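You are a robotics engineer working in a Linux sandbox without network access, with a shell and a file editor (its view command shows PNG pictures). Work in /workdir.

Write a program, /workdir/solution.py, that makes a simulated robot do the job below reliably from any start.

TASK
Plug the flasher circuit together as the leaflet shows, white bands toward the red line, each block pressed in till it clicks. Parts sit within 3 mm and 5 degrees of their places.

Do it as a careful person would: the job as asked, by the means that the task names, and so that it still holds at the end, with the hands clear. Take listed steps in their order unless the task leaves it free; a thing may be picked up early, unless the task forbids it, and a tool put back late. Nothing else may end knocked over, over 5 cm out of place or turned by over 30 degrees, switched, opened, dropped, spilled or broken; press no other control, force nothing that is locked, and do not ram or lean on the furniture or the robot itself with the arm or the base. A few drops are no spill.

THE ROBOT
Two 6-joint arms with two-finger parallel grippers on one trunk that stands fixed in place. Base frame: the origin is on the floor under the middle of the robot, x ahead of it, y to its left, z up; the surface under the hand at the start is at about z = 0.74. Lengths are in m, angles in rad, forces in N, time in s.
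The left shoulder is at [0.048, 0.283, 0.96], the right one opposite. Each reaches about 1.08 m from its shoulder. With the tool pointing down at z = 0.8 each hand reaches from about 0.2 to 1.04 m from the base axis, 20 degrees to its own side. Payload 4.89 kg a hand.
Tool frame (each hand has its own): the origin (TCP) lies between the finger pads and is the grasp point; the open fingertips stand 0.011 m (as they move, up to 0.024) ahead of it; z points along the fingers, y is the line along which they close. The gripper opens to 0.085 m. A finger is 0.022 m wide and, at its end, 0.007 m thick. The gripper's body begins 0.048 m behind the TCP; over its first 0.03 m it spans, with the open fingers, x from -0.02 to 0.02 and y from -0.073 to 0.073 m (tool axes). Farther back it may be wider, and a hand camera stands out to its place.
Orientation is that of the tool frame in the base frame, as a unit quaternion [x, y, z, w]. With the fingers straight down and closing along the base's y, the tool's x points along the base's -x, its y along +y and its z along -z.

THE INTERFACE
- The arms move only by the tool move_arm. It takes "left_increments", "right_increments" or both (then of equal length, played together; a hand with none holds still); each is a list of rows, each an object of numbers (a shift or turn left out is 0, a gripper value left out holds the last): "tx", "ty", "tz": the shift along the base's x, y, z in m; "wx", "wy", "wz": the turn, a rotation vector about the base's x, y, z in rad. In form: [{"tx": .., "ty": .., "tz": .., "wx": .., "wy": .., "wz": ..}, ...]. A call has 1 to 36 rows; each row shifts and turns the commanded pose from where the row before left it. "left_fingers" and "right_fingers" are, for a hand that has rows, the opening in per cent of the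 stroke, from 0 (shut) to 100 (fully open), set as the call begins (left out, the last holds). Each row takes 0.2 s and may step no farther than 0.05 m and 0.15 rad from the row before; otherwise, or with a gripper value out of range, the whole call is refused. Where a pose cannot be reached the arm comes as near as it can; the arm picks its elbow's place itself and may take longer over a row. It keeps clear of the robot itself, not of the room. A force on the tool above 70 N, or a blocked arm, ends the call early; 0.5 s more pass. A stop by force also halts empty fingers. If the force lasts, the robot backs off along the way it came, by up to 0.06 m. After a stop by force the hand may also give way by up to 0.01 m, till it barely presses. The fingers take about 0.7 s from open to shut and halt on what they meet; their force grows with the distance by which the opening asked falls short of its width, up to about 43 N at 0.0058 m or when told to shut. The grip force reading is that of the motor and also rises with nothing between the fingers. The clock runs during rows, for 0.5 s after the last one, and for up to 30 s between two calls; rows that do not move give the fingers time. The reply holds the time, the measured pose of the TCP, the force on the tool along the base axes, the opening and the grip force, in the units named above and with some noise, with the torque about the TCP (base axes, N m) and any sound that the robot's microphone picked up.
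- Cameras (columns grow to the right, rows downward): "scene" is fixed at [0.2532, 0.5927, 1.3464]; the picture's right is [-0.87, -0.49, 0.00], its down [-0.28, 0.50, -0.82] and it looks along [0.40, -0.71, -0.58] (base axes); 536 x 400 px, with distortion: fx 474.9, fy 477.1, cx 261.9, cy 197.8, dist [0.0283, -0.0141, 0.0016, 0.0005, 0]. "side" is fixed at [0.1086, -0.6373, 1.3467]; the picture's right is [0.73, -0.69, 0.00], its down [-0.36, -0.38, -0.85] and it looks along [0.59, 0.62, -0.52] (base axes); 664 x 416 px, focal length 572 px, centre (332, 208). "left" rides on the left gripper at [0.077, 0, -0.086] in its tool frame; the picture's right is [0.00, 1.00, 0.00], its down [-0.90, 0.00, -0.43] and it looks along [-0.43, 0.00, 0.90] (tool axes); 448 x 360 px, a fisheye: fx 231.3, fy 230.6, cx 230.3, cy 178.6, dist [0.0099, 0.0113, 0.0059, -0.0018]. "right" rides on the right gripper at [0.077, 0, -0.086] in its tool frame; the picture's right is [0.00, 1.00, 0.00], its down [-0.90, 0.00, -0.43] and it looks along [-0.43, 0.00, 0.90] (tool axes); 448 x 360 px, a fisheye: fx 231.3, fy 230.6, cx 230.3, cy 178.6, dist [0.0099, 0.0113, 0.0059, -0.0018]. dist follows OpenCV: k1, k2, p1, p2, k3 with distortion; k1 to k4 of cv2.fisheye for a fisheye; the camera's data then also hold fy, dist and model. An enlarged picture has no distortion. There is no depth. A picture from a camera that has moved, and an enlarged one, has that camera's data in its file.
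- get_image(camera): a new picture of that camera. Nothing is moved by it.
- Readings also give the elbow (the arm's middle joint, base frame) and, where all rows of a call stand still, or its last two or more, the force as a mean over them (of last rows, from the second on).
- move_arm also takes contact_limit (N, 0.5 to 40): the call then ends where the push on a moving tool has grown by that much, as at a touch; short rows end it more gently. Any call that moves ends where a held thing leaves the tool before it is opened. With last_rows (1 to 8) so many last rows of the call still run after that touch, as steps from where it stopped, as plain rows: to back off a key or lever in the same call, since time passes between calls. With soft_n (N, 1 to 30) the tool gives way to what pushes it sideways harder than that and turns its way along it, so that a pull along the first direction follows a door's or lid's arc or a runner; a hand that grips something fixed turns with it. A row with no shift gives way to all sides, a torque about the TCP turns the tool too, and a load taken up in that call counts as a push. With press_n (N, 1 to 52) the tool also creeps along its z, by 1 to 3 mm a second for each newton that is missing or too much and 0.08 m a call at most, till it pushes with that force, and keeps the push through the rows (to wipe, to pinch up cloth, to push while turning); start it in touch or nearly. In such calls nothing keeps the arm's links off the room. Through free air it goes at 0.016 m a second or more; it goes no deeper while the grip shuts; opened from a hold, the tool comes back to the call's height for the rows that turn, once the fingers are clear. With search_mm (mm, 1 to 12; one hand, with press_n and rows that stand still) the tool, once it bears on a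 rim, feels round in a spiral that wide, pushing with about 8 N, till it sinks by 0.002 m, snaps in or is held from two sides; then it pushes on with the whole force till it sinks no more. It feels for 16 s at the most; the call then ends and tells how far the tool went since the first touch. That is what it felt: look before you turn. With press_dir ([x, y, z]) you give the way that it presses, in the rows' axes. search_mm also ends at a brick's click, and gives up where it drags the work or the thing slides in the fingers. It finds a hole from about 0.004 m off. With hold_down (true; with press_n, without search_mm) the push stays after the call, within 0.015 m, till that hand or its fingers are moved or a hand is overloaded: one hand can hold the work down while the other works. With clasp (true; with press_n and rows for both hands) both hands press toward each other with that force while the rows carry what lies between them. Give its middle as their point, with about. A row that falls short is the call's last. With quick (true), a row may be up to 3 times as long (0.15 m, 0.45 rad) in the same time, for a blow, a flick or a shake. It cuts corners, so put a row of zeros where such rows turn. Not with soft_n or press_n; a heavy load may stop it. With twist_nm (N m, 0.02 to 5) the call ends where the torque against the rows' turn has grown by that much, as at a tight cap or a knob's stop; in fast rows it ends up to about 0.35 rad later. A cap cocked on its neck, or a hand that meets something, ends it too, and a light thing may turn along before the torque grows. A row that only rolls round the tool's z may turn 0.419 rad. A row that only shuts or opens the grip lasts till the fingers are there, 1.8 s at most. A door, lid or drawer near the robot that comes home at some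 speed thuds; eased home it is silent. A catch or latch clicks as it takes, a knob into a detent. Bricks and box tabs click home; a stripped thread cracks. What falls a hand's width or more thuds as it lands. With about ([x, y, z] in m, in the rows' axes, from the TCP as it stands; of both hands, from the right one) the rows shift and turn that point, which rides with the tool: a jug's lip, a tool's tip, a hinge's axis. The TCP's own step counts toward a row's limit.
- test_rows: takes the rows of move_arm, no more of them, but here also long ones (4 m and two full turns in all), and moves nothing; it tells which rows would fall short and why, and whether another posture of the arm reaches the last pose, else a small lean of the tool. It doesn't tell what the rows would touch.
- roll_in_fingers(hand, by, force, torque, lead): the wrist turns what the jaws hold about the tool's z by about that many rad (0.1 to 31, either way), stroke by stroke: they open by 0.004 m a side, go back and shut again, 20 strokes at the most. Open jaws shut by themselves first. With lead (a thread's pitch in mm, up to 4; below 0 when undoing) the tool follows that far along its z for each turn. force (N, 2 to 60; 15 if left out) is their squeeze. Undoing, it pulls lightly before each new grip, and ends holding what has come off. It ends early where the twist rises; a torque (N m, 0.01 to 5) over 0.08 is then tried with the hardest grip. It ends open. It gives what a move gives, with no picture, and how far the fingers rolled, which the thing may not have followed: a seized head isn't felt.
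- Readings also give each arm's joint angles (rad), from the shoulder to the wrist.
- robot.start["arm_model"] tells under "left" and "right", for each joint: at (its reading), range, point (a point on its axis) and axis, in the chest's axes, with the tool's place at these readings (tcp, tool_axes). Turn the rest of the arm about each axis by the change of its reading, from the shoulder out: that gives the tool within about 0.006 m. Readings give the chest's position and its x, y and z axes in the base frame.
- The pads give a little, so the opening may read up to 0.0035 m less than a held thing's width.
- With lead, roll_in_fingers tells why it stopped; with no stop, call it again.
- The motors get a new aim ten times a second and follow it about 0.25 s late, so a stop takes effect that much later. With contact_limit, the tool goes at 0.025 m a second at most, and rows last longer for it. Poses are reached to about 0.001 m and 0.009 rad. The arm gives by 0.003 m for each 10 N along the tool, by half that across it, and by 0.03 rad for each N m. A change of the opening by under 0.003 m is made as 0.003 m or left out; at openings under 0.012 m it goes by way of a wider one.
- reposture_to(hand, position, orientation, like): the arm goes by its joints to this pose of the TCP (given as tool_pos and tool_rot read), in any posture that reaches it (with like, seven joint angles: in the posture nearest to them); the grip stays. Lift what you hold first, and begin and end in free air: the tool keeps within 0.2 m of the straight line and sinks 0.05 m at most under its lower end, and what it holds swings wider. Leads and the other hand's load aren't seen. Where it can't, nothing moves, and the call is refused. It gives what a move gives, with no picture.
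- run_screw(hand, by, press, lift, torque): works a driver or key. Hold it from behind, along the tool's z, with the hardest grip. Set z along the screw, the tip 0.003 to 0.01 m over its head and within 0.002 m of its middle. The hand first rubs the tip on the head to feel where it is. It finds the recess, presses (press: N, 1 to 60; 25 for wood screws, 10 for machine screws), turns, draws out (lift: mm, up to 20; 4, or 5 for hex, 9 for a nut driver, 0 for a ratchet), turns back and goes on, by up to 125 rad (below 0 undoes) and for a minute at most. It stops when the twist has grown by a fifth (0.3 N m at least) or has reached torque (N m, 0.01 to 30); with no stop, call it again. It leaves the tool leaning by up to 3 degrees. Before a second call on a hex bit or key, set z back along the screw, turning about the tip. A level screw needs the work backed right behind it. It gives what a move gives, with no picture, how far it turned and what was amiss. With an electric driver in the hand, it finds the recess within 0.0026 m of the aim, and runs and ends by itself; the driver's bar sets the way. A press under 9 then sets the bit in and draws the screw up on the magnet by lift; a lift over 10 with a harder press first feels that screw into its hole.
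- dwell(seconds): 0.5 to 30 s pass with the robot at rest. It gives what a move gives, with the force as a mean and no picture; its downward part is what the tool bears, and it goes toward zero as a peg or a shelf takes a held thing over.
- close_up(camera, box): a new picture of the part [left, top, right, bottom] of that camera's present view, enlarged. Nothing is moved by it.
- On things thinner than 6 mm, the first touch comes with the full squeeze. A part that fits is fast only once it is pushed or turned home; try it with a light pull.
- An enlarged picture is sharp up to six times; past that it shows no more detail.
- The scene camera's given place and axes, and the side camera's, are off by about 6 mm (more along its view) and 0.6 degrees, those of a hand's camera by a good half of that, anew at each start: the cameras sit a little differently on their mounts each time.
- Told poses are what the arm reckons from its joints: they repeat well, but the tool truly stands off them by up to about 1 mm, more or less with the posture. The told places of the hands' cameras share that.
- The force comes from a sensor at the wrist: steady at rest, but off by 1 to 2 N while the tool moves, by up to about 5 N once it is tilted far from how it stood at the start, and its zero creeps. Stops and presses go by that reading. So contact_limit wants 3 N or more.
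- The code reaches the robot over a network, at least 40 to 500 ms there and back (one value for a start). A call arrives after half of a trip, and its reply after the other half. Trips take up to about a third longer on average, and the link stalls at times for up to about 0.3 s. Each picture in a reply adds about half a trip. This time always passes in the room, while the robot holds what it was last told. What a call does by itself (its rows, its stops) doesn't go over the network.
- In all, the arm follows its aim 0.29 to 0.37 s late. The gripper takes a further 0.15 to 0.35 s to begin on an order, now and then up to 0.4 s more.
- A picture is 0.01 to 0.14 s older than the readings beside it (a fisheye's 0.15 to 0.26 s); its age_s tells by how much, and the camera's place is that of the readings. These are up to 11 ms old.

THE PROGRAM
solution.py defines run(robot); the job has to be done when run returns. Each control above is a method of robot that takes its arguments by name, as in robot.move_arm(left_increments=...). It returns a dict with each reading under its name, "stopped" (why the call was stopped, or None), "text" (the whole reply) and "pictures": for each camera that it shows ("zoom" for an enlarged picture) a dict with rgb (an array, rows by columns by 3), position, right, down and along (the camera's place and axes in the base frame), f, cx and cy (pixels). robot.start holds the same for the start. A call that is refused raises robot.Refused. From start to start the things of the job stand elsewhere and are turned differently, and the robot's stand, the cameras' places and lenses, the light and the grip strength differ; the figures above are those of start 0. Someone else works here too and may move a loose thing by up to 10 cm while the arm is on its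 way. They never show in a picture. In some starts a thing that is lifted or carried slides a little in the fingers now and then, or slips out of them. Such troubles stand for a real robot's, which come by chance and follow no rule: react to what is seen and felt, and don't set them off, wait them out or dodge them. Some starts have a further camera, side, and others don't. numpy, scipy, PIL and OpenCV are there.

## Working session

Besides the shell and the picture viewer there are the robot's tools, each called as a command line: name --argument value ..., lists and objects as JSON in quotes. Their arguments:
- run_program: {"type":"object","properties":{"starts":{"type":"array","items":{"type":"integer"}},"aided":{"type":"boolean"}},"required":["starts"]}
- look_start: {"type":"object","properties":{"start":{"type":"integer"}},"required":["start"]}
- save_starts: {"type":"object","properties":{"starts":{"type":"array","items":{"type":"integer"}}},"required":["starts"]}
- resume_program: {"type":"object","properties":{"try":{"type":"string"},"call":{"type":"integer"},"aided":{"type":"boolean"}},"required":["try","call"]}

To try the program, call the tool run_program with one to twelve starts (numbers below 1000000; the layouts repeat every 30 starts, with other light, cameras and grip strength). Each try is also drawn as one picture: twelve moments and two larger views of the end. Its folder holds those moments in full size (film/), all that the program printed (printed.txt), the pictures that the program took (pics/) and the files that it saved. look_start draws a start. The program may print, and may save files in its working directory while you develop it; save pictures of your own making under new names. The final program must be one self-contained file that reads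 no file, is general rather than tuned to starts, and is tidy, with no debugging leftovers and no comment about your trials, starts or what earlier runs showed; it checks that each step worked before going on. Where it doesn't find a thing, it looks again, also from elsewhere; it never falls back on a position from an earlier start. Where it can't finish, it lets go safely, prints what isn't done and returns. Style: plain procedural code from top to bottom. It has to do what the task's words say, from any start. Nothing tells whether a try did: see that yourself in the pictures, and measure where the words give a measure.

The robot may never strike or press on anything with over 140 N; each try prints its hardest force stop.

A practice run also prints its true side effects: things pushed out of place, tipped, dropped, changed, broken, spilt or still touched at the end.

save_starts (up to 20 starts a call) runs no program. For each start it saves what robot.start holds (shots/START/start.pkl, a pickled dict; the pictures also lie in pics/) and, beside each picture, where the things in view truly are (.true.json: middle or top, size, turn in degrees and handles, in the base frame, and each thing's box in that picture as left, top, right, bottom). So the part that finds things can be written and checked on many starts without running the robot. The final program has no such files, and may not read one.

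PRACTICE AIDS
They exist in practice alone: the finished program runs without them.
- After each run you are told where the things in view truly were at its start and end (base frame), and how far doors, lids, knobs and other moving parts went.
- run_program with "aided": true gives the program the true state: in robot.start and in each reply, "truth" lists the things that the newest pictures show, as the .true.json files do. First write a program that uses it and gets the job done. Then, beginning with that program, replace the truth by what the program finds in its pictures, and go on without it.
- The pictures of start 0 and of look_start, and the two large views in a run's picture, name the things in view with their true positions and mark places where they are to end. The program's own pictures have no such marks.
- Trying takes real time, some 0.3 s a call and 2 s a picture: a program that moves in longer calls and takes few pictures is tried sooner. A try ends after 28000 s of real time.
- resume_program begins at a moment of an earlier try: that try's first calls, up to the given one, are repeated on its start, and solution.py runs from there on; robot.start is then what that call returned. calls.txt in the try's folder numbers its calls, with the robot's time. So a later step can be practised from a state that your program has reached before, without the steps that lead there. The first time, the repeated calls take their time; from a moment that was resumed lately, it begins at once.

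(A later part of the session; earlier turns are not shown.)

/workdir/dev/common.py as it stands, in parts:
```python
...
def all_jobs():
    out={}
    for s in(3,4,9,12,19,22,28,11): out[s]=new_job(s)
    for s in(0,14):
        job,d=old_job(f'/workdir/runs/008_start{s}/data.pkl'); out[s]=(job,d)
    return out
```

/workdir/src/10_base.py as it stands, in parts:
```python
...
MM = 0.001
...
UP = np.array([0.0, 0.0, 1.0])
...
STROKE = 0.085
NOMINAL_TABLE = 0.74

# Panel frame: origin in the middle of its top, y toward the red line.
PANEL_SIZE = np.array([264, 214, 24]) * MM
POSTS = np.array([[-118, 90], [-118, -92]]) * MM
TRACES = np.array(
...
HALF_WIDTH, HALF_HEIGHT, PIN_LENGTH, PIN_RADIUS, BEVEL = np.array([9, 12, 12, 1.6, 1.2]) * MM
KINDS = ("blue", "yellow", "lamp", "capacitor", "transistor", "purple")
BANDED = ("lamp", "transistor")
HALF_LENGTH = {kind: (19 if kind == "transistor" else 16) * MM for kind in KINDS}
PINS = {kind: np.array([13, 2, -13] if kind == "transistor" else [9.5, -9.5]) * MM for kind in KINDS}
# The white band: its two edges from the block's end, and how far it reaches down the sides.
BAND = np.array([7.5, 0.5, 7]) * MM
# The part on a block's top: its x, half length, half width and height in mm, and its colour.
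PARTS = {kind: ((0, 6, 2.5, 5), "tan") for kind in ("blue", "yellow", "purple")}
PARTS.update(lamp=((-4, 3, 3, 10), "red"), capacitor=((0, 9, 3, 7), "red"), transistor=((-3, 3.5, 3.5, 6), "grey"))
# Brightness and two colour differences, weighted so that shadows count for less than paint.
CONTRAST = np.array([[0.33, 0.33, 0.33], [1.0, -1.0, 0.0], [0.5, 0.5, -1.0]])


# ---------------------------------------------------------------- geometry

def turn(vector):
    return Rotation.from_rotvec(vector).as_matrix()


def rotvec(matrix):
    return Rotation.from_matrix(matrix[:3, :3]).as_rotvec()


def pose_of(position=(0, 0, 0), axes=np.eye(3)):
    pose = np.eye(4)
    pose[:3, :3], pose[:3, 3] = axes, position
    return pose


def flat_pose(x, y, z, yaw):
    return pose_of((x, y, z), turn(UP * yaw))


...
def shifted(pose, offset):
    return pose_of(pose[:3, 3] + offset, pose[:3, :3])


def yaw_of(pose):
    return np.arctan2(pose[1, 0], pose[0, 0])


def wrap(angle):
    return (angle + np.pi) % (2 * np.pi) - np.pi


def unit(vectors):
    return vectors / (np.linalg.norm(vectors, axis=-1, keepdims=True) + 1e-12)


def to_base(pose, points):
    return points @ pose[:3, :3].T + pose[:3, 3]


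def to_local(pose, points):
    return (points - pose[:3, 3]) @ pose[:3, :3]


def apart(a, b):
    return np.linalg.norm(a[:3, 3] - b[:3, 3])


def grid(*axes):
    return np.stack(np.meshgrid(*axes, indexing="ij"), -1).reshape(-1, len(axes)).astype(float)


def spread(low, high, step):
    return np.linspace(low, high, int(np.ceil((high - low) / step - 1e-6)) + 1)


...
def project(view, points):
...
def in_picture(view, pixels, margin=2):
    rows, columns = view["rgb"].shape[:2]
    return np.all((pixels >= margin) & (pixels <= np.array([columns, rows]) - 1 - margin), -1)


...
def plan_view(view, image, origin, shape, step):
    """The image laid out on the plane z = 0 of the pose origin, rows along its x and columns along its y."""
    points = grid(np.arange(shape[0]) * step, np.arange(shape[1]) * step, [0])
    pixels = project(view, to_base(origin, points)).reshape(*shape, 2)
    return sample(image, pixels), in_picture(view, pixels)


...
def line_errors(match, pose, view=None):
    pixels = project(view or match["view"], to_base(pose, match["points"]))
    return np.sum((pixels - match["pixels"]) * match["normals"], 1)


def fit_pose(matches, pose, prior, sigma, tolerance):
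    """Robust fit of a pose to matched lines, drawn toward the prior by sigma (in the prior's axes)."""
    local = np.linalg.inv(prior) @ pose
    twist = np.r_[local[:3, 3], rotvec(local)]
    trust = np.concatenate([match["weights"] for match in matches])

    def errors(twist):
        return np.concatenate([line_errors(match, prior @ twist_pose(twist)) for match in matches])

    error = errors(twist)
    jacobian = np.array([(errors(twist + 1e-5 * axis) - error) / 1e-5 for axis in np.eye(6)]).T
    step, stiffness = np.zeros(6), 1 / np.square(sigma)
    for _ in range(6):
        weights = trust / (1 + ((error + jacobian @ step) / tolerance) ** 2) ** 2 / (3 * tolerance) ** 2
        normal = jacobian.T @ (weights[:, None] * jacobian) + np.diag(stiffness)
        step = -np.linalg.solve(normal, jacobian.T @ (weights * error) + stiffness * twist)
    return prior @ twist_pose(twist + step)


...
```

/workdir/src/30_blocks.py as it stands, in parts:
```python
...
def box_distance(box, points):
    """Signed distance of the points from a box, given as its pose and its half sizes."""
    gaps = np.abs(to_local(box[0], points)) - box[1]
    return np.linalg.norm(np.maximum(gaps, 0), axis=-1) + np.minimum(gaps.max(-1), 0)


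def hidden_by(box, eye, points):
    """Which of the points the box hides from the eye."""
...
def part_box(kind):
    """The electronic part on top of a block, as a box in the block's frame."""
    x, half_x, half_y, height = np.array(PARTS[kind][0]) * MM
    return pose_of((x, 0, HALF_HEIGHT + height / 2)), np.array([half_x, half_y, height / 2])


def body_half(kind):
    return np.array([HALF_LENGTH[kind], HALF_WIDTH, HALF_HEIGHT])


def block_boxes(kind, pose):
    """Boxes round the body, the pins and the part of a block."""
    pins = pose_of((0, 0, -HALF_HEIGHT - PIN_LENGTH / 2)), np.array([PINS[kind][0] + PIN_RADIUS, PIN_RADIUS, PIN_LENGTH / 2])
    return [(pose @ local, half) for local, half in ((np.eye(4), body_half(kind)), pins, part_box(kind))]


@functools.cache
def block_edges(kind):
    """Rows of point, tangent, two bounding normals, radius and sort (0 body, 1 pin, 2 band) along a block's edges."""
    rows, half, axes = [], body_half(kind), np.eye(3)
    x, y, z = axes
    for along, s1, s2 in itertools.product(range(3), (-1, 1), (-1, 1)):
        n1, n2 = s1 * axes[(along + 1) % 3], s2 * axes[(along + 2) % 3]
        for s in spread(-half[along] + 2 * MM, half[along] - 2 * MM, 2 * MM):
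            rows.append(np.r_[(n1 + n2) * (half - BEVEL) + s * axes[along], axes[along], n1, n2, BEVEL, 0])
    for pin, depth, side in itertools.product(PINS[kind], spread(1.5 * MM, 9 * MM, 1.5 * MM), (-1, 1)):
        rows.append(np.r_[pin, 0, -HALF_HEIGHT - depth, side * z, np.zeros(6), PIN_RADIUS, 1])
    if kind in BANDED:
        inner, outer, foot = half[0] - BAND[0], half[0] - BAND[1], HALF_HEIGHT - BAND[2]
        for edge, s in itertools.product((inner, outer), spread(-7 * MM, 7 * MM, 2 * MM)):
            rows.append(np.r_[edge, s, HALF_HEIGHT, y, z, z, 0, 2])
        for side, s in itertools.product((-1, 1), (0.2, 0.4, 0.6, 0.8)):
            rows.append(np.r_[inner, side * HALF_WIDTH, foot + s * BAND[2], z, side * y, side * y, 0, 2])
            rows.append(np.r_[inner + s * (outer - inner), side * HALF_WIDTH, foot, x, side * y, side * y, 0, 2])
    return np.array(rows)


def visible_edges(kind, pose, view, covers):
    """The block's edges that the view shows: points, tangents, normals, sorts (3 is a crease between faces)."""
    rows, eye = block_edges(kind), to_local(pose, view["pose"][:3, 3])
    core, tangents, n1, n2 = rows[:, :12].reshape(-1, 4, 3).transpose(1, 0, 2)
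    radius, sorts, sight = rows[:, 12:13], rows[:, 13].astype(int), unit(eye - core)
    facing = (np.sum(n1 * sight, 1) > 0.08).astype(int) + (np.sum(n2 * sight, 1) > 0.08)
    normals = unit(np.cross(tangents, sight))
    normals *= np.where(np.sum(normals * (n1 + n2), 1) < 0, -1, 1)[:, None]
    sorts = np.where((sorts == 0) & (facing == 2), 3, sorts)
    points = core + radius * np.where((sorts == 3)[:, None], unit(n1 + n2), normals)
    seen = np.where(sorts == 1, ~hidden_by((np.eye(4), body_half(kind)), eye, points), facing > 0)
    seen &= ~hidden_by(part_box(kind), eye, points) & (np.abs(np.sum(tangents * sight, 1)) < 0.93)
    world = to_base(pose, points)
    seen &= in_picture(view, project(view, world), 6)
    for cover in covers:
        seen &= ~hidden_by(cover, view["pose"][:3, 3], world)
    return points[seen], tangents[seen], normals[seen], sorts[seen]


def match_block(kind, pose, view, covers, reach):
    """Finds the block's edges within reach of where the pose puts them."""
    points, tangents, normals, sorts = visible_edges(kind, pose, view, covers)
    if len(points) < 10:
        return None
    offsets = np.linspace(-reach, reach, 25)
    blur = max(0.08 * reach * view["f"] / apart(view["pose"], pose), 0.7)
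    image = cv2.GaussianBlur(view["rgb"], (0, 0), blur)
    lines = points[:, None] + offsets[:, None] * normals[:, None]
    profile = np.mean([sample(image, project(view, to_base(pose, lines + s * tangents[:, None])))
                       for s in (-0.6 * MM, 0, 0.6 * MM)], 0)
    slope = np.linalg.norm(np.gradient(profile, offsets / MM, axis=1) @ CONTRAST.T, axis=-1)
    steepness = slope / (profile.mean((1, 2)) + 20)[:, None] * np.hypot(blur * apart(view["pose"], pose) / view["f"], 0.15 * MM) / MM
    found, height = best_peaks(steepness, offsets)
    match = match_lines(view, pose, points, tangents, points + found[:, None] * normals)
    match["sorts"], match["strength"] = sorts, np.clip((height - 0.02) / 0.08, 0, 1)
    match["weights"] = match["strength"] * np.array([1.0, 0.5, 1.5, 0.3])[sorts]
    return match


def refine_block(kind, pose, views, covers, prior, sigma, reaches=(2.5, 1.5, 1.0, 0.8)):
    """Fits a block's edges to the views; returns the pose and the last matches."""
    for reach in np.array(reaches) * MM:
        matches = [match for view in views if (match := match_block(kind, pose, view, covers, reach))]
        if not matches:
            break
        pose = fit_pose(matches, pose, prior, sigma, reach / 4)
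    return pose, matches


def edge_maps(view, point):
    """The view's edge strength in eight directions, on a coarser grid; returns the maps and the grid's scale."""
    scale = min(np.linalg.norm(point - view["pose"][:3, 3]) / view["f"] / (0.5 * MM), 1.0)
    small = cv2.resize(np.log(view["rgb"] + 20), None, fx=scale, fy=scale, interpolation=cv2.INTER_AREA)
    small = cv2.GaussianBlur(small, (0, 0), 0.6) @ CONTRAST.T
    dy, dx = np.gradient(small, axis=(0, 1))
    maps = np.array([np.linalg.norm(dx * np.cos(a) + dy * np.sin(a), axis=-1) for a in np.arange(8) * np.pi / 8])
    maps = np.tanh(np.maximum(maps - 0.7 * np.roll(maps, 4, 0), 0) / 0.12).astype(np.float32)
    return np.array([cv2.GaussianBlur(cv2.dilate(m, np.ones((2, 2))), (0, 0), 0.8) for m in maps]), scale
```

```bash
cd /workdir && python3 - <<'E'
s=open('src/10_base.py').read()
a=s.index('# The white band:'); b=s.index('# Brightness and two')
s=s[:a]+'''# The white band: its two edges from the block's end, and how far it reaches down the sides.
BAND = np.array([9, 2, 8]) * MM
# The part on a block's top: its x, half length, half width and height.
PARTS = {kind: np.array([0, 6, 2.5, 5]) * MM for kind in KINDS}
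PARTS.update(lamp=np.array([-4, 3, 3, 10]) * MM, capacitor=np.array([0, 9, 3, 7]) * MM,
             transistor=np.array([-4, 3.5, 3.5, 6]) * MM)
HOLDER_SIZE = np.array([152, 128, 17]) * MM
# Hue, its tolerance and least saturation. A lamp is known by its red part.
COLOURS = {"blue": (222, 17, 0.32), "yellow": (47, 12, 0.42), "lamp": (358, 13, 0.5), "capacitor": (17, 11, 0.4),
           "transistor": (149, 21, 0.26), "purple": (262, 22, 0.3), "wood": (32, 10, 0.17)}
'''+s[b:]
s=s.replace('''NOMINAL_TABLE = 0.74
''','''NOMINAL_TABLE = 0.74
FINGERTIP = 23.5 * MM
# Boxes round a finger: half width, inner and outer face from the pad, near and far end from the tip.
FINGER = np.array([[11, 0, 7.5, 0, 38], [7.5, 7.5, 14, 6.5, 38], [20, 0, 34, 38, 70], [20, 10, 48, 70, 100]]) * MM
''')
open('src/10_base.py','w').write(s)
s=open('src/30_blocks.py').read()
s=s.replace("np.array(PARTS[kind][0]) * MM","PARTS[kind]")
a=s.index('def edge_maps')
s=s[:a]+'''def colour_map(job, view, name):
    """How well each pixel has the named colour, from 0 to 1."""
    image = cv2.GaussianBlur(view["rgb"] / job["white"][view["hand"]], (0, 0), 0.7) + 6
    hue, saturation, _ = cv2.split(cv2.cvtColor(image.astype(np.float32), cv2.COLOR_RGB2HSV))
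    middle, tolerance, least = COLOURS[name]
    return np.clip((tolerance - np.abs((hue - middle + 180) % 360 - 180)) / 3, 0, 1) * np.clip((saturation - least) / 0.06, 0, 1)


def feature_maps(job, kind, view, point):
    """Maps of edges in eight directions, paint, white and the kind's colour; returns them and their scale."""
    scale = min(np.linalg.norm(point - view["pose"][:3, 3]) / view["f"] / (0.5 * MM), 1.0)
    small, colour = (cv2.resize(image, None, fx=scale, fy=scale, interpolation=cv2.INTER_AREA)
                     for image in (view["rgb"] / job["white"][view["hand"]], colour_map(job, view, kind)))
    dy, dx = np.gradient(cv2.GaussianBlur(np.log(small + 20), (0, 0), 0.6) @ CONTRAST.T, axis=(0, 1))
    edges = np.array([np.linalg.norm(dx * np.cos(a) + dy * np.sin(a), axis=-1) for a in np.arange(8) * np.pi / 8])
    edges = np.tanh(np.maximum(edges - 0.7 * np.roll(edges, 4, 0), 0) / 0.1)
    edges = [cv2.GaussianBlur(cv2.dilate(edge, np.ones((2, 2))), (0, 0), 0.8) for edge in edges]
    light = small.min(-1) / cv2.blur(small.min(-1) + 5, (61, 61))
    neutral = np.clip((small.min(-1) / (small.max(-1) + 1) - 0.6) / 0.1, 0, 1)
    paint = np.clip((0.9 - light) / 0.3, 0, 1) * (1 - colour) if kind == "lamp" else colour
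    return np.array(edges + [paint, neutral * np.clip((light - 0.9) / 0.4, 0, 1), colour], np.float32), scale


@functools.cache
def block_patches(kind):
    """Rows of point, normal and feature map for spots on a block's faces, away from the lettering."""
    half, rows = body_half(kind), []
    for axis, side in itertools.product(range(3), (-1, 1)):
        ranges = [spread(2 * MM - h, h - 2 * MM, 3.5 * MM) for h in half]
        ranges[axis] = [side * half[axis]]
        for point in grid(*ranges):
            from_end, from_top = half[0] - point[0], half[2] - point[2]
            on_band = kind in BANDED and axis > 0 and from_end < BAND[0] + MM and from_top < BAND[2] + MM
            if not on_band and not (axis == 1 and abs(point[2]) < 6 * MM) and not (axis == 2 and abs(point[1]) < 4 * MM):
                rows.append(np.r_[point, side * np.eye(3)[axis], PAINT])
    if kind in BANDED:
        along = half[0] - spread(BAND[1] + MM, BAND[0] - MM, 1.7 * MM)
        rows += [np.r_[point, UP, WHITE] for point in grid(along, spread(-7 * MM, 7 * MM, 2.5 * MM), half[2:])]
        for point in grid(along, [-half[1], half[1]], half[2] - spread(MM, BAND[2] - MM, 1.5 * MM)):
            rows.append(np.r_[point, 0, np.sign(point[1]), 0, WHITE])
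    if kind == "lamp":
        for point in grid(spread(-1.5 * MM, 1.5 * MM, MM), [-MM, MM], spread(0, 4 * MM, 1.5 * MM)):
            rows.append(np.r_[point + part_box(kind)[0][:3, 3] - UP * MM, 0, 0, 0, COLOUR])
    return np.array(rows)


def read_features(kind, pose, view, features, covers, shifts=np.zeros((1, 3))):
    """What the maps hold at the block's visible points, for each shift of the pose; also each point's map."""
    (maps, scale), eye = features, view["pose"][:3, 3]
    points, tangents, _, _ = visible_edges(kind, pose, view, covers)
    along = project(view, to_base(pose, points + tangents * 1e-4)) - project(view, to_base(pose, points))
    directions = np.round(np.arctan2(along[:, 1], along[:, 0]) / (np.pi / 8) + 4).astype(int) % 8
    patches = block_patches(kind)
    spots, local_eye = patches[:, :3], to_local(pose, eye)
    seen = np.where(patches[:, 6] == COLOUR, ~hidden_by((np.eye(4), body_half(kind)), local_eye, spots),
                    (np.sum(patches[:, 3:6] * unit(local_eye - spots), 1) > 0.25) & ~hidden_by(part_box(kind), local_eye, spots))
    seen &= in_sight(view, to_base(pose, spots), covers)
    layers = np.r_[directions, patches[seen, 6].astype(int)]
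    pixels = project(view, to_base(pose, np.r_[points, spots[seen]]))
    moves = project(view, pose[:3, 3] + shifts) - project(view, pose[:3, 3])
    cells = ((pixels + moves[:, None] + 0.5) * scale).astype(int).clip(0, np.array(maps.shape[:0:-1]) - 1)
    return maps[layers, cells[..., 1], cells[..., 0]], layers


def best_guesses(kind, poses, view, features, covers, shifts, count):
    """The poses that fit the view best, each moved by its best shift; near twins are left out."""
    rated, chosen = [], []
    for pose in poses:
        values, layers = read_features(kind, pose, view, features, covers, shifts)
        scores = (values - np.where(layers < PAINT, 0.2, 0.4)).sum(1)
        rated.append((scores.max(), shifted(pose, shifts[scores.argmax()])))
    for _, pose in sorted(rated, key=lambda pair: -pair[0]):
        if all(apart(pose, other) > 4 * MM or np.linalg.norm(rotvec(other.T @ pose)) > 0.25 for other in chosen):
            chosen.append(pose)
        if len(chosen) == count:
            break
    return chosen


def judge_block(kind, pose, view, features, covers):
    """A score for comparing poses, and whether the view truly shows such a block there."""
    match = match_block(kind, pose, view, covers, 0.8 * MM)
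    if match is None:
        return -np.inf, False
    hits = match["strength"] * np.exp(-(line_errors(match, pose) / (0.35 * MM)) ** 2)
    values, layers = (np.ravel(part) for part in read_features(kind, pose, view, features, covers))
    score = np.sum((hits - 0.25) * EDGE_WEIGHTS[match["sorts"]]) + np.sum(values[layers >= PAINT] - 0.4)
    outline = hits[match["sorts"] != CREASE]
    colour = values[layers == (COLOUR if kind == "lamp" else PAINT)]
    STATS[:] = [score, outline.sum(), outline.mean(), colour.mean() if len(colour) else -1]
    return score, outline.sum() > 15 and outline.mean() > 0.42 and (len(colour) == 0 or colour.mean() > 0.15)


def fit_block(job, kind, view, poses, shifts, covers, sigma, count=5):
    """The pose, near one of those given, in which the view shows a block of that kind; else None."""
    features = feature_maps(job, kind, view, poses[0][:3, 3])
    fits = []
    for guess in best_guesses(kind, poses, view, features, covers, shifts, count):
        pose = refine_block(kind, guess, [view], covers, guess, sigma(guess))
        fits.append((*judge_block(kind, pose, view, features, covers), pose))
    _, sure, pose = max(fits, key=lambda fit: fit[0])
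    judge_block(kind, pose, view, features, covers); LAST[:] = [pose, sorted(f[0] for f in fits)[::-1]]
    return pose if sure else None


STATS, LAST = [], []
'''
s=s.replace('''@functools.cache
def block_edges''','''def finger_boxes(pose, opening):
    """Boxes round both fingers of a tool at that pose."""
    return [(pose @ pose_of((0, side * (opening + inner + outer) / 2, FINGERTIP - (near + far) / 2)),
             np.array([half, (outer - inner) / 2, (far - near) / 2]))
            for half, inner, outer, near, far in FINGER for side in (-1, 1)]


def in_sight(view, points, covers):
    seen = in_picture(view, project(view, points), 6)
    for cover in covers:
        seen &= ~hidden_by(cover, view["pose"][:3, 3], points)
    return seen


@functools.cache
def block_edges''')
s=s.replace('''    world = to_base(pose, points)
    seen &= in_picture(view, project(view, world), 6)
    for cover in covers:
        seen &= ~hidden_by(cover, view["pose"][:3, 3], world)
''','''    seen &= in_sight(view, to_base(pose, points), covers)
''')
s=s.replace('''"""Rows of point, tangent, two bounding normals, radius and sort (0 body, 1 pin, 2 band) along a block's edges."""''','''"""Rows of point, tangent, two bounding normals, radius and sort along a block's edges."""''')
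s=s.replace("n1, n2, BEVEL, 0]","n1, n2, BEVEL, OUTLINE]").replace("PIN_RADIUS, 1]","PIN_RADIUS, PIN]").replace(", 0, 2])",", 0, STRIPE])")
s=s.replace('''"""The block's edges that the view shows: points, tangents, normals, sorts (3 is a crease between faces)."""''','''"""The block's edges that the view shows, as points, tangents, normals and sorts."""''')
s=s.replace("np.where((sorts == 0) & (facing == 2), 3, sorts)","np.where((sorts == OUTLINE) & (facing == 2), CREASE, sorts)").replace("(sorts == 3)[:, None]","(sorts == CREASE)[:, None]").replace("np.where(sorts == 1,","np.where(sorts == PIN,")
s=s.replace("np.array([1.0, 0.5, 1.5, 0.3])[sorts]","EDGE_WEIGHTS[sorts]")
s=s.replace('''"""Fits a block's edges to the views; returns the pose and the last matches."""''','''"""Fits a block's edges to the views."""''').replace("    return pose, matches\n","    return pose\n")
open('src/30_blocks.py','w').write(s)
s=open('src/10_base.py').read()
s=s.replace('''[0.5, 0.5, -1.0]])
''','''[0.5, 0.5, -1.0]])
# Sorts of edge on a block with their weights, and the feature maps that follow the eight of edges.
OUTLINE, PIN, STRIPE, CREASE = range(4)
EDGE_WEIGHTS = np.array([1.0, 0.5, 1.5, 0.3])
PAINT, WHITE, COLOUR = 8, 9, 10
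''')
# sigma in base axes
s=s.replace('''def fit_pose(matches, pose, prior, sigma, tolerance):
    """Robust fit of a pose to matched lines, drawn toward the prior by sigma (in the prior's axes)."""''','''def fit_pose(matches, pose, prior, sigma, tolerance):
    """Robust fit of a pose to matched lines, drawn toward the prior by sigma (in the prior's axes)."""''')
open('src/10_base.py','w').write(s)
E
cat > src/40_survey.py <<'E'
# ---------------------------------------------------------------- what lies where

def standing_box(top, size):
    """The box of that size whose top face has its middle at the pose top."""
    return shifted(top, -UP * size[2] / 2), size / 2


def supports(job):
    return [standing_box(job["panel"], PANEL_SIZE)] + [standing_box(top, HOLDER_SIZE) for top in job["holders"]]


def own_fingers(view):
    return finger_boxes(view["tool"], view["opening"])


def track_holders(job, view):
    """Notes the places of the wooden holders that the view shows whole."""
    eye = view["pose"][:3, 3]
    origin = flat_pose(eye[0] - 0.3, eye[1] - 0.3, job["table"] + HOLDER_SIZE[2], 0)
    wood, valid = plan_view(view, colour_map(job, view, "wood"), origin, (600, 600), MM)
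    wood = cv2.morphologyEx(np.uint8((wood > 0.5) & valid), cv2.MORPH_OPEN, np.ones((7, 7)))
    for contour in cv2.findContours(wood, cv2.RETR_EXTERNAL, cv2.CHAIN_APPROX_SIMPLE)[0]:
        a, b, c, _ = cv2.boxPoints(cv2.minAreaRect(contour))[:, ::-1] * MM
        long, short = sorted((b - a, c - b), key=np.linalg.norm, reverse=True)
        excess = np.linalg.norm([long, short], axis=1) + MM - HOLDER_SIZE[:2]
        if excess.min() < -3 * MM or excess.max() > 12 * MM or cv2.contourArea(contour) * MM ** 2 < 0.7 * HOLDER_SIZE[:2].prod():
            continue
        top = origin @ flat_pose(*(a + c) / 2, 0, np.arctan2(long[1], long[0]))
        # The sides that face the camera make the holder look larger there.
        top = top @ pose_of((*(-np.sign(to_local(top, eye)[:2]) * np.maximum(excess, 0) / 2), 0))
        job["holders"] = [other for other in job["holders"] if apart(other, top) > 0.12] + [top]


def colour_spots(job, view):
    """Kinds and places of the patches of colour under the camera that may be blocks, the largest first."""
    eye, step, spots = view["pose"][:3, 3], 2 * MM, []
    origin = flat_pose(eye[0] - 0.25, eye[1] - 0.25, job["table"] + 0.015, 0)
    for kind in KINDS:
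        colour, valid = plan_view(view, colour_map(job, view, kind), origin, (250, 250), step)
        blur, least = (1.0, 0.3) if kind == "lamp" else (3.5, 0.3)
        colour = cv2.GaussianBlur(colour * valid, (0, 0), blur)
        for cell in np.argwhere((colour > least) & (colour == cv2.dilate(colour, np.ones((13, 13))))):
            spots.append((colour[tuple(cell)] - (kind == "lamp"), kind, to_base(origin, np.r_[cell * step, 0])))
    return [(kind, spot) for _, kind, spot in sorted(spots, key=lambda entry: -entry[0])
            if unit(eye - spot)[2] > 0.8 and in_sight(view, spot + grid([-0.02, 0.02], [-0.02, 0.02], [0]), own_fingers(view)).all()]


def explained(job, view, kind, spot):
    """Whether a patch of colour belongs to a known block or to one of the panel's posts."""
    boxes = [(job["panel"] @ pose_of((*post, 7 * MM)), np.full(3, 7 * MM)) for post in POSTS]
    for block in job["blocks"]:
        if block["kind"] == kind or kind == "lamp" and block["kind"] == "capacitor":
            boxes += block_boxes(block["kind"], block["pose"])
    eye = view["pose"][:3, 3]
    return any(hidden_by((pose, half + 2 * MM), eye, spot + 0.1 * (spot - eye)) for pose, half in boxes)


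def resting_poses(job, kind, view, spot):
    """The poses in which a block may rest so that the view shows its colour at the spot."""
    eye, anchor = view["pose"][:3, 3], part_box(kind)[0][:3, 3] * (kind == "lamp")
    levels = {job["table"]} | {job["table"] + 2 * box[1][2] for box in supports(job) if box_distance(box, spot) < 0.02}
    stances = [(turn((-np.pi / 2, 0, 0)), HALF_WIDTH), (turn((0, np.pi / 2, 0)), HALF_LENGTH[kind]), (np.eye(3), HALF_HEIGHT + PIN_LENGTH)]
    if kind in BANDED:
        stances += [(turn((np.pi / 2, 0, 0)), HALF_WIDTH), (turn((0, -np.pi / 2, 0)), HALF_LENGTH[kind])]
    rests = [(axes, level + height) for level in levels for axes, height in stances]
    rests += [(np.eye(3), level + HALF_HEIGHT) for level in levels if level > job["table"]]
    poses = []
    for (axes, height), yaw in itertools.product(rests, np.radians(np.arange(0, 360, 5))):
        offset = turn(UP * yaw) @ axes @ anchor
        seen_at = eye + (spot - eye) * (height + offset[2] - eye[2]) / (spot[2] - eye[2])
        poses.append(pose_of(seen_at - offset, turn(UP * yaw) @ axes))
    return poses


def resting_sigma(pose):
    """How far a resting block may be off a guess: little in height and lean."""
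    upward = np.abs(pose[2, :3]) > 0.7
    return np.r_[np.where(upward, 1.0 * MM, 5 * MM), np.where(upward, 0.1, 0.01)]


def identify(job, kind, view, spot):
    reach = 5 * MM if kind == "lamp" else 12 * MM
    shifts = grid(spread(-reach, reach, 1.25 * MM), spread(-reach, reach, 1.25 * MM), [0])
    return fit_block(job, kind, view, resting_poses(job, kind, view, spot), shifts, own_fingers(view), resting_sigma)
E
cat > dev/t11.py <<'E'
exec(open('dev/common.py').read())
J=all_jobs(); pickle.dump(J,open('/tmp/J.pkl','wb'))
for s,(job,d) in J.items():
    job['holders']=[]; job['blocks']=[]
    H=[t for t in d['truth'] if t['name']=='block holder']; B=[t for t in d['truth'] if t['name'].endswith('block')]
    seen=np.zeros(len(B),int); false=[]; he=[]
    for v in d['sv']:
        job['holders']=[]; track_holders(job,v)
        for h in job['holders']:
            t=min(H,key=lambda t:np.linalg.norm(h[:2,3]-t['centre'][:2])); he.append(((h[:2,3]-t['centre'][:2])*1e3).round(1).tolist()+[round(np.degrees(wrap(2*(yaw_of(h)-np.radians(t['yaw'])))/2),1)])
        for k,p in colour_spots(job,v):
            if explained(job,v,k,p): continue
            dd=[np.linalg.norm(p[:2]-t['centre'][:2])+(0 if t['name'].startswith(k) else .0 if k=='lamp' and t['name'].startswith('cap') else 1) for t in B]
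            i=np.argmin(dd)
            if dd[i]<0.03: seen[i]+=B[i]['name'].startswith(k)
            else: false.append((k[:3],*(p[:2]-job['panel'][:2,3]).round(2).tolist()))
    print(s,seen,len(false),false); print('   ',he)
E
python3 dev/t11.py | tail -20
```

```text
3 [2 0 1 1 0 2 2 2 2 2 4 2] 2 [('lam', 0.19, 0.19), ('lam', 0.18, 0.15)]
    [[-2.0, 0.1, np.float64(0.0)], [-0.1, -0.3, np.float64(0.0)], [-0.9, -1.4, np.float64(0.0)]]
4 [1 2 1 2 2 2 2 2 2 2 2 3] 0 []
    [[0.8, -0.3, np.float64(0.0)], [2.7, -2.2, np.float64(0.0)], [-0.5, -0.3, np.float64(0.0)], [-0.4, -1.5, np.float64(0.0)], [-0.7, -0.5, np.float64(0.0)], [-1.7, -1.5, np.float64(0.0)], [-1.2, -3.6, np.float64(0.0)], [0.6, -1.3, np.float64(0.0)]]
9 [2 2 1 1 2 0 1 3 1 2 2 4] 2 [('lam', 0.19, 0.15), ('lam', 0.18, 0.05)]
    [[-0.3, -0.2, np.float64(0.0)], [-1.2, 0.9, np.float64(0.0)], [-0.7, -0.1, np.float64(0.0)], [-2.4, 1.6, np.float64(0.0)], [-1.8, -1.6, np.float64(0.0)]]
12 [2 2 2 1 1 1 1 1 1 2 3 3] 1 [('yel', -0.02, 0.54)]
    [[-0.9, -0.5, np.float64(0.0)], [-1.2, -1.7, np.float64(-1.0)], [-2.3, -0.6, np.float64(-0.8)], [-0.7, -4.3, np.float64(1.4)], [0.9, 0.4, np.float64(0.0)], [0.5, -3.7, np.float64(0.0)]]
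19 [2 1 2 1 3 2 2 2 1 2 2 4] 2 [('yel', -0.03, 0.53), ('lam', 0.2, 0.12)]
    [[-0.8, -1.8, np.float64(0.0)], [-1.9, -5.7, np.float64(0.3)], [-0.6, -0.3, np.float64(0.0)], [0.6, 0.4, np.float64(0.0)], [-0.1, -3.6, np.float64(0.0)], [-1.2, -2.1, np.float64(0.6)]]
22 [2 2 1 1 1 1 2 1 2 2 4 1] 1 [('lam', 0.2, 0.14)]
    [[-2.9, -1.8, np.float64(0.0)], [-1.1, -1.5, np.float64(0.0)], [-0.7, -1.6, np.float64(-0.6)], [0.1, -1.3, np.float64(0.0)], [-1.5, -4.0, np.float64(0.0)], [-1.5, -3.1, np.float64(0.0)]]
28 [2 1 3 2 1 3 2 1 1 2 2 3] 3 [('blu', -0.19, -0.3), ('blu', -0.18, -0.24), ('yel', 0.03, 0.54)]
    [[0.5, -0.8, np.float64(0.0)], [0.2, -0.5, np.float64(0.0)], [-0.2, -1.6, np.float64(0.0)], [-0.9, 1.2, np.float64(0.0)], [-0.9, -2.5, np.float64(0.0)], [0.1, -1.4, np.float64(0.0)], [0.5, -2.7, np.float64(0.0)]]
11 [2 2 1 2 1 1 1 1 2 1 4 1] 0 []
    [[0.8, -0.6, np.float64(0.0)], [0.3, 0.5, np.float64(0.0)], [-0.4, -2.1, np.float64(0.0)], [0.5, -0.8, np.float64(0.0)], [-1.3, 1.8, np.float64(0.6)], [-1.0, -2.4, np.float64(0.0)], [-2.1, 0.3, np.float64(0.8)], [-2.9, -2.6, np.float64(0.0)]]
0 [2 3 0 3 2 2 2 2 2 2 3 4] 0 []
    [[-1.0, -0.2, np.float64(0.0)], [-1.1, 0.9, np.float64(0.0)], [-0.5, -1.2, np.float64(0.0)], [-0.7, 0.5, np.float64(0.0)], [-0.6, -0.3, np.float64(0.0)], [-0.8, 1.6, np.float64(0.0)], [-0.7, -2.0, np.float64(0.0)], [-2.0, 10.7, np.float64(0.0)]]
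14 [2 2 2 1 1 1 3 2 1 1 4 4] 0 []
    [[-1.1, -0.6, np.float64(0.0)], [0.3, 0.6, np.float64(0.0)], [-0.6, -0.4, np.float64(0.0)], [-0.5, 1.2, np.float64(0.0)], [-1.8, -0.9, np.float64(0.5)], [-1.8, -0.3, np.float64(0.0)], [-2.0, -1.9, np.float64(0.0)], [0.0, -1.8, np.float64(-0.8)]]
```

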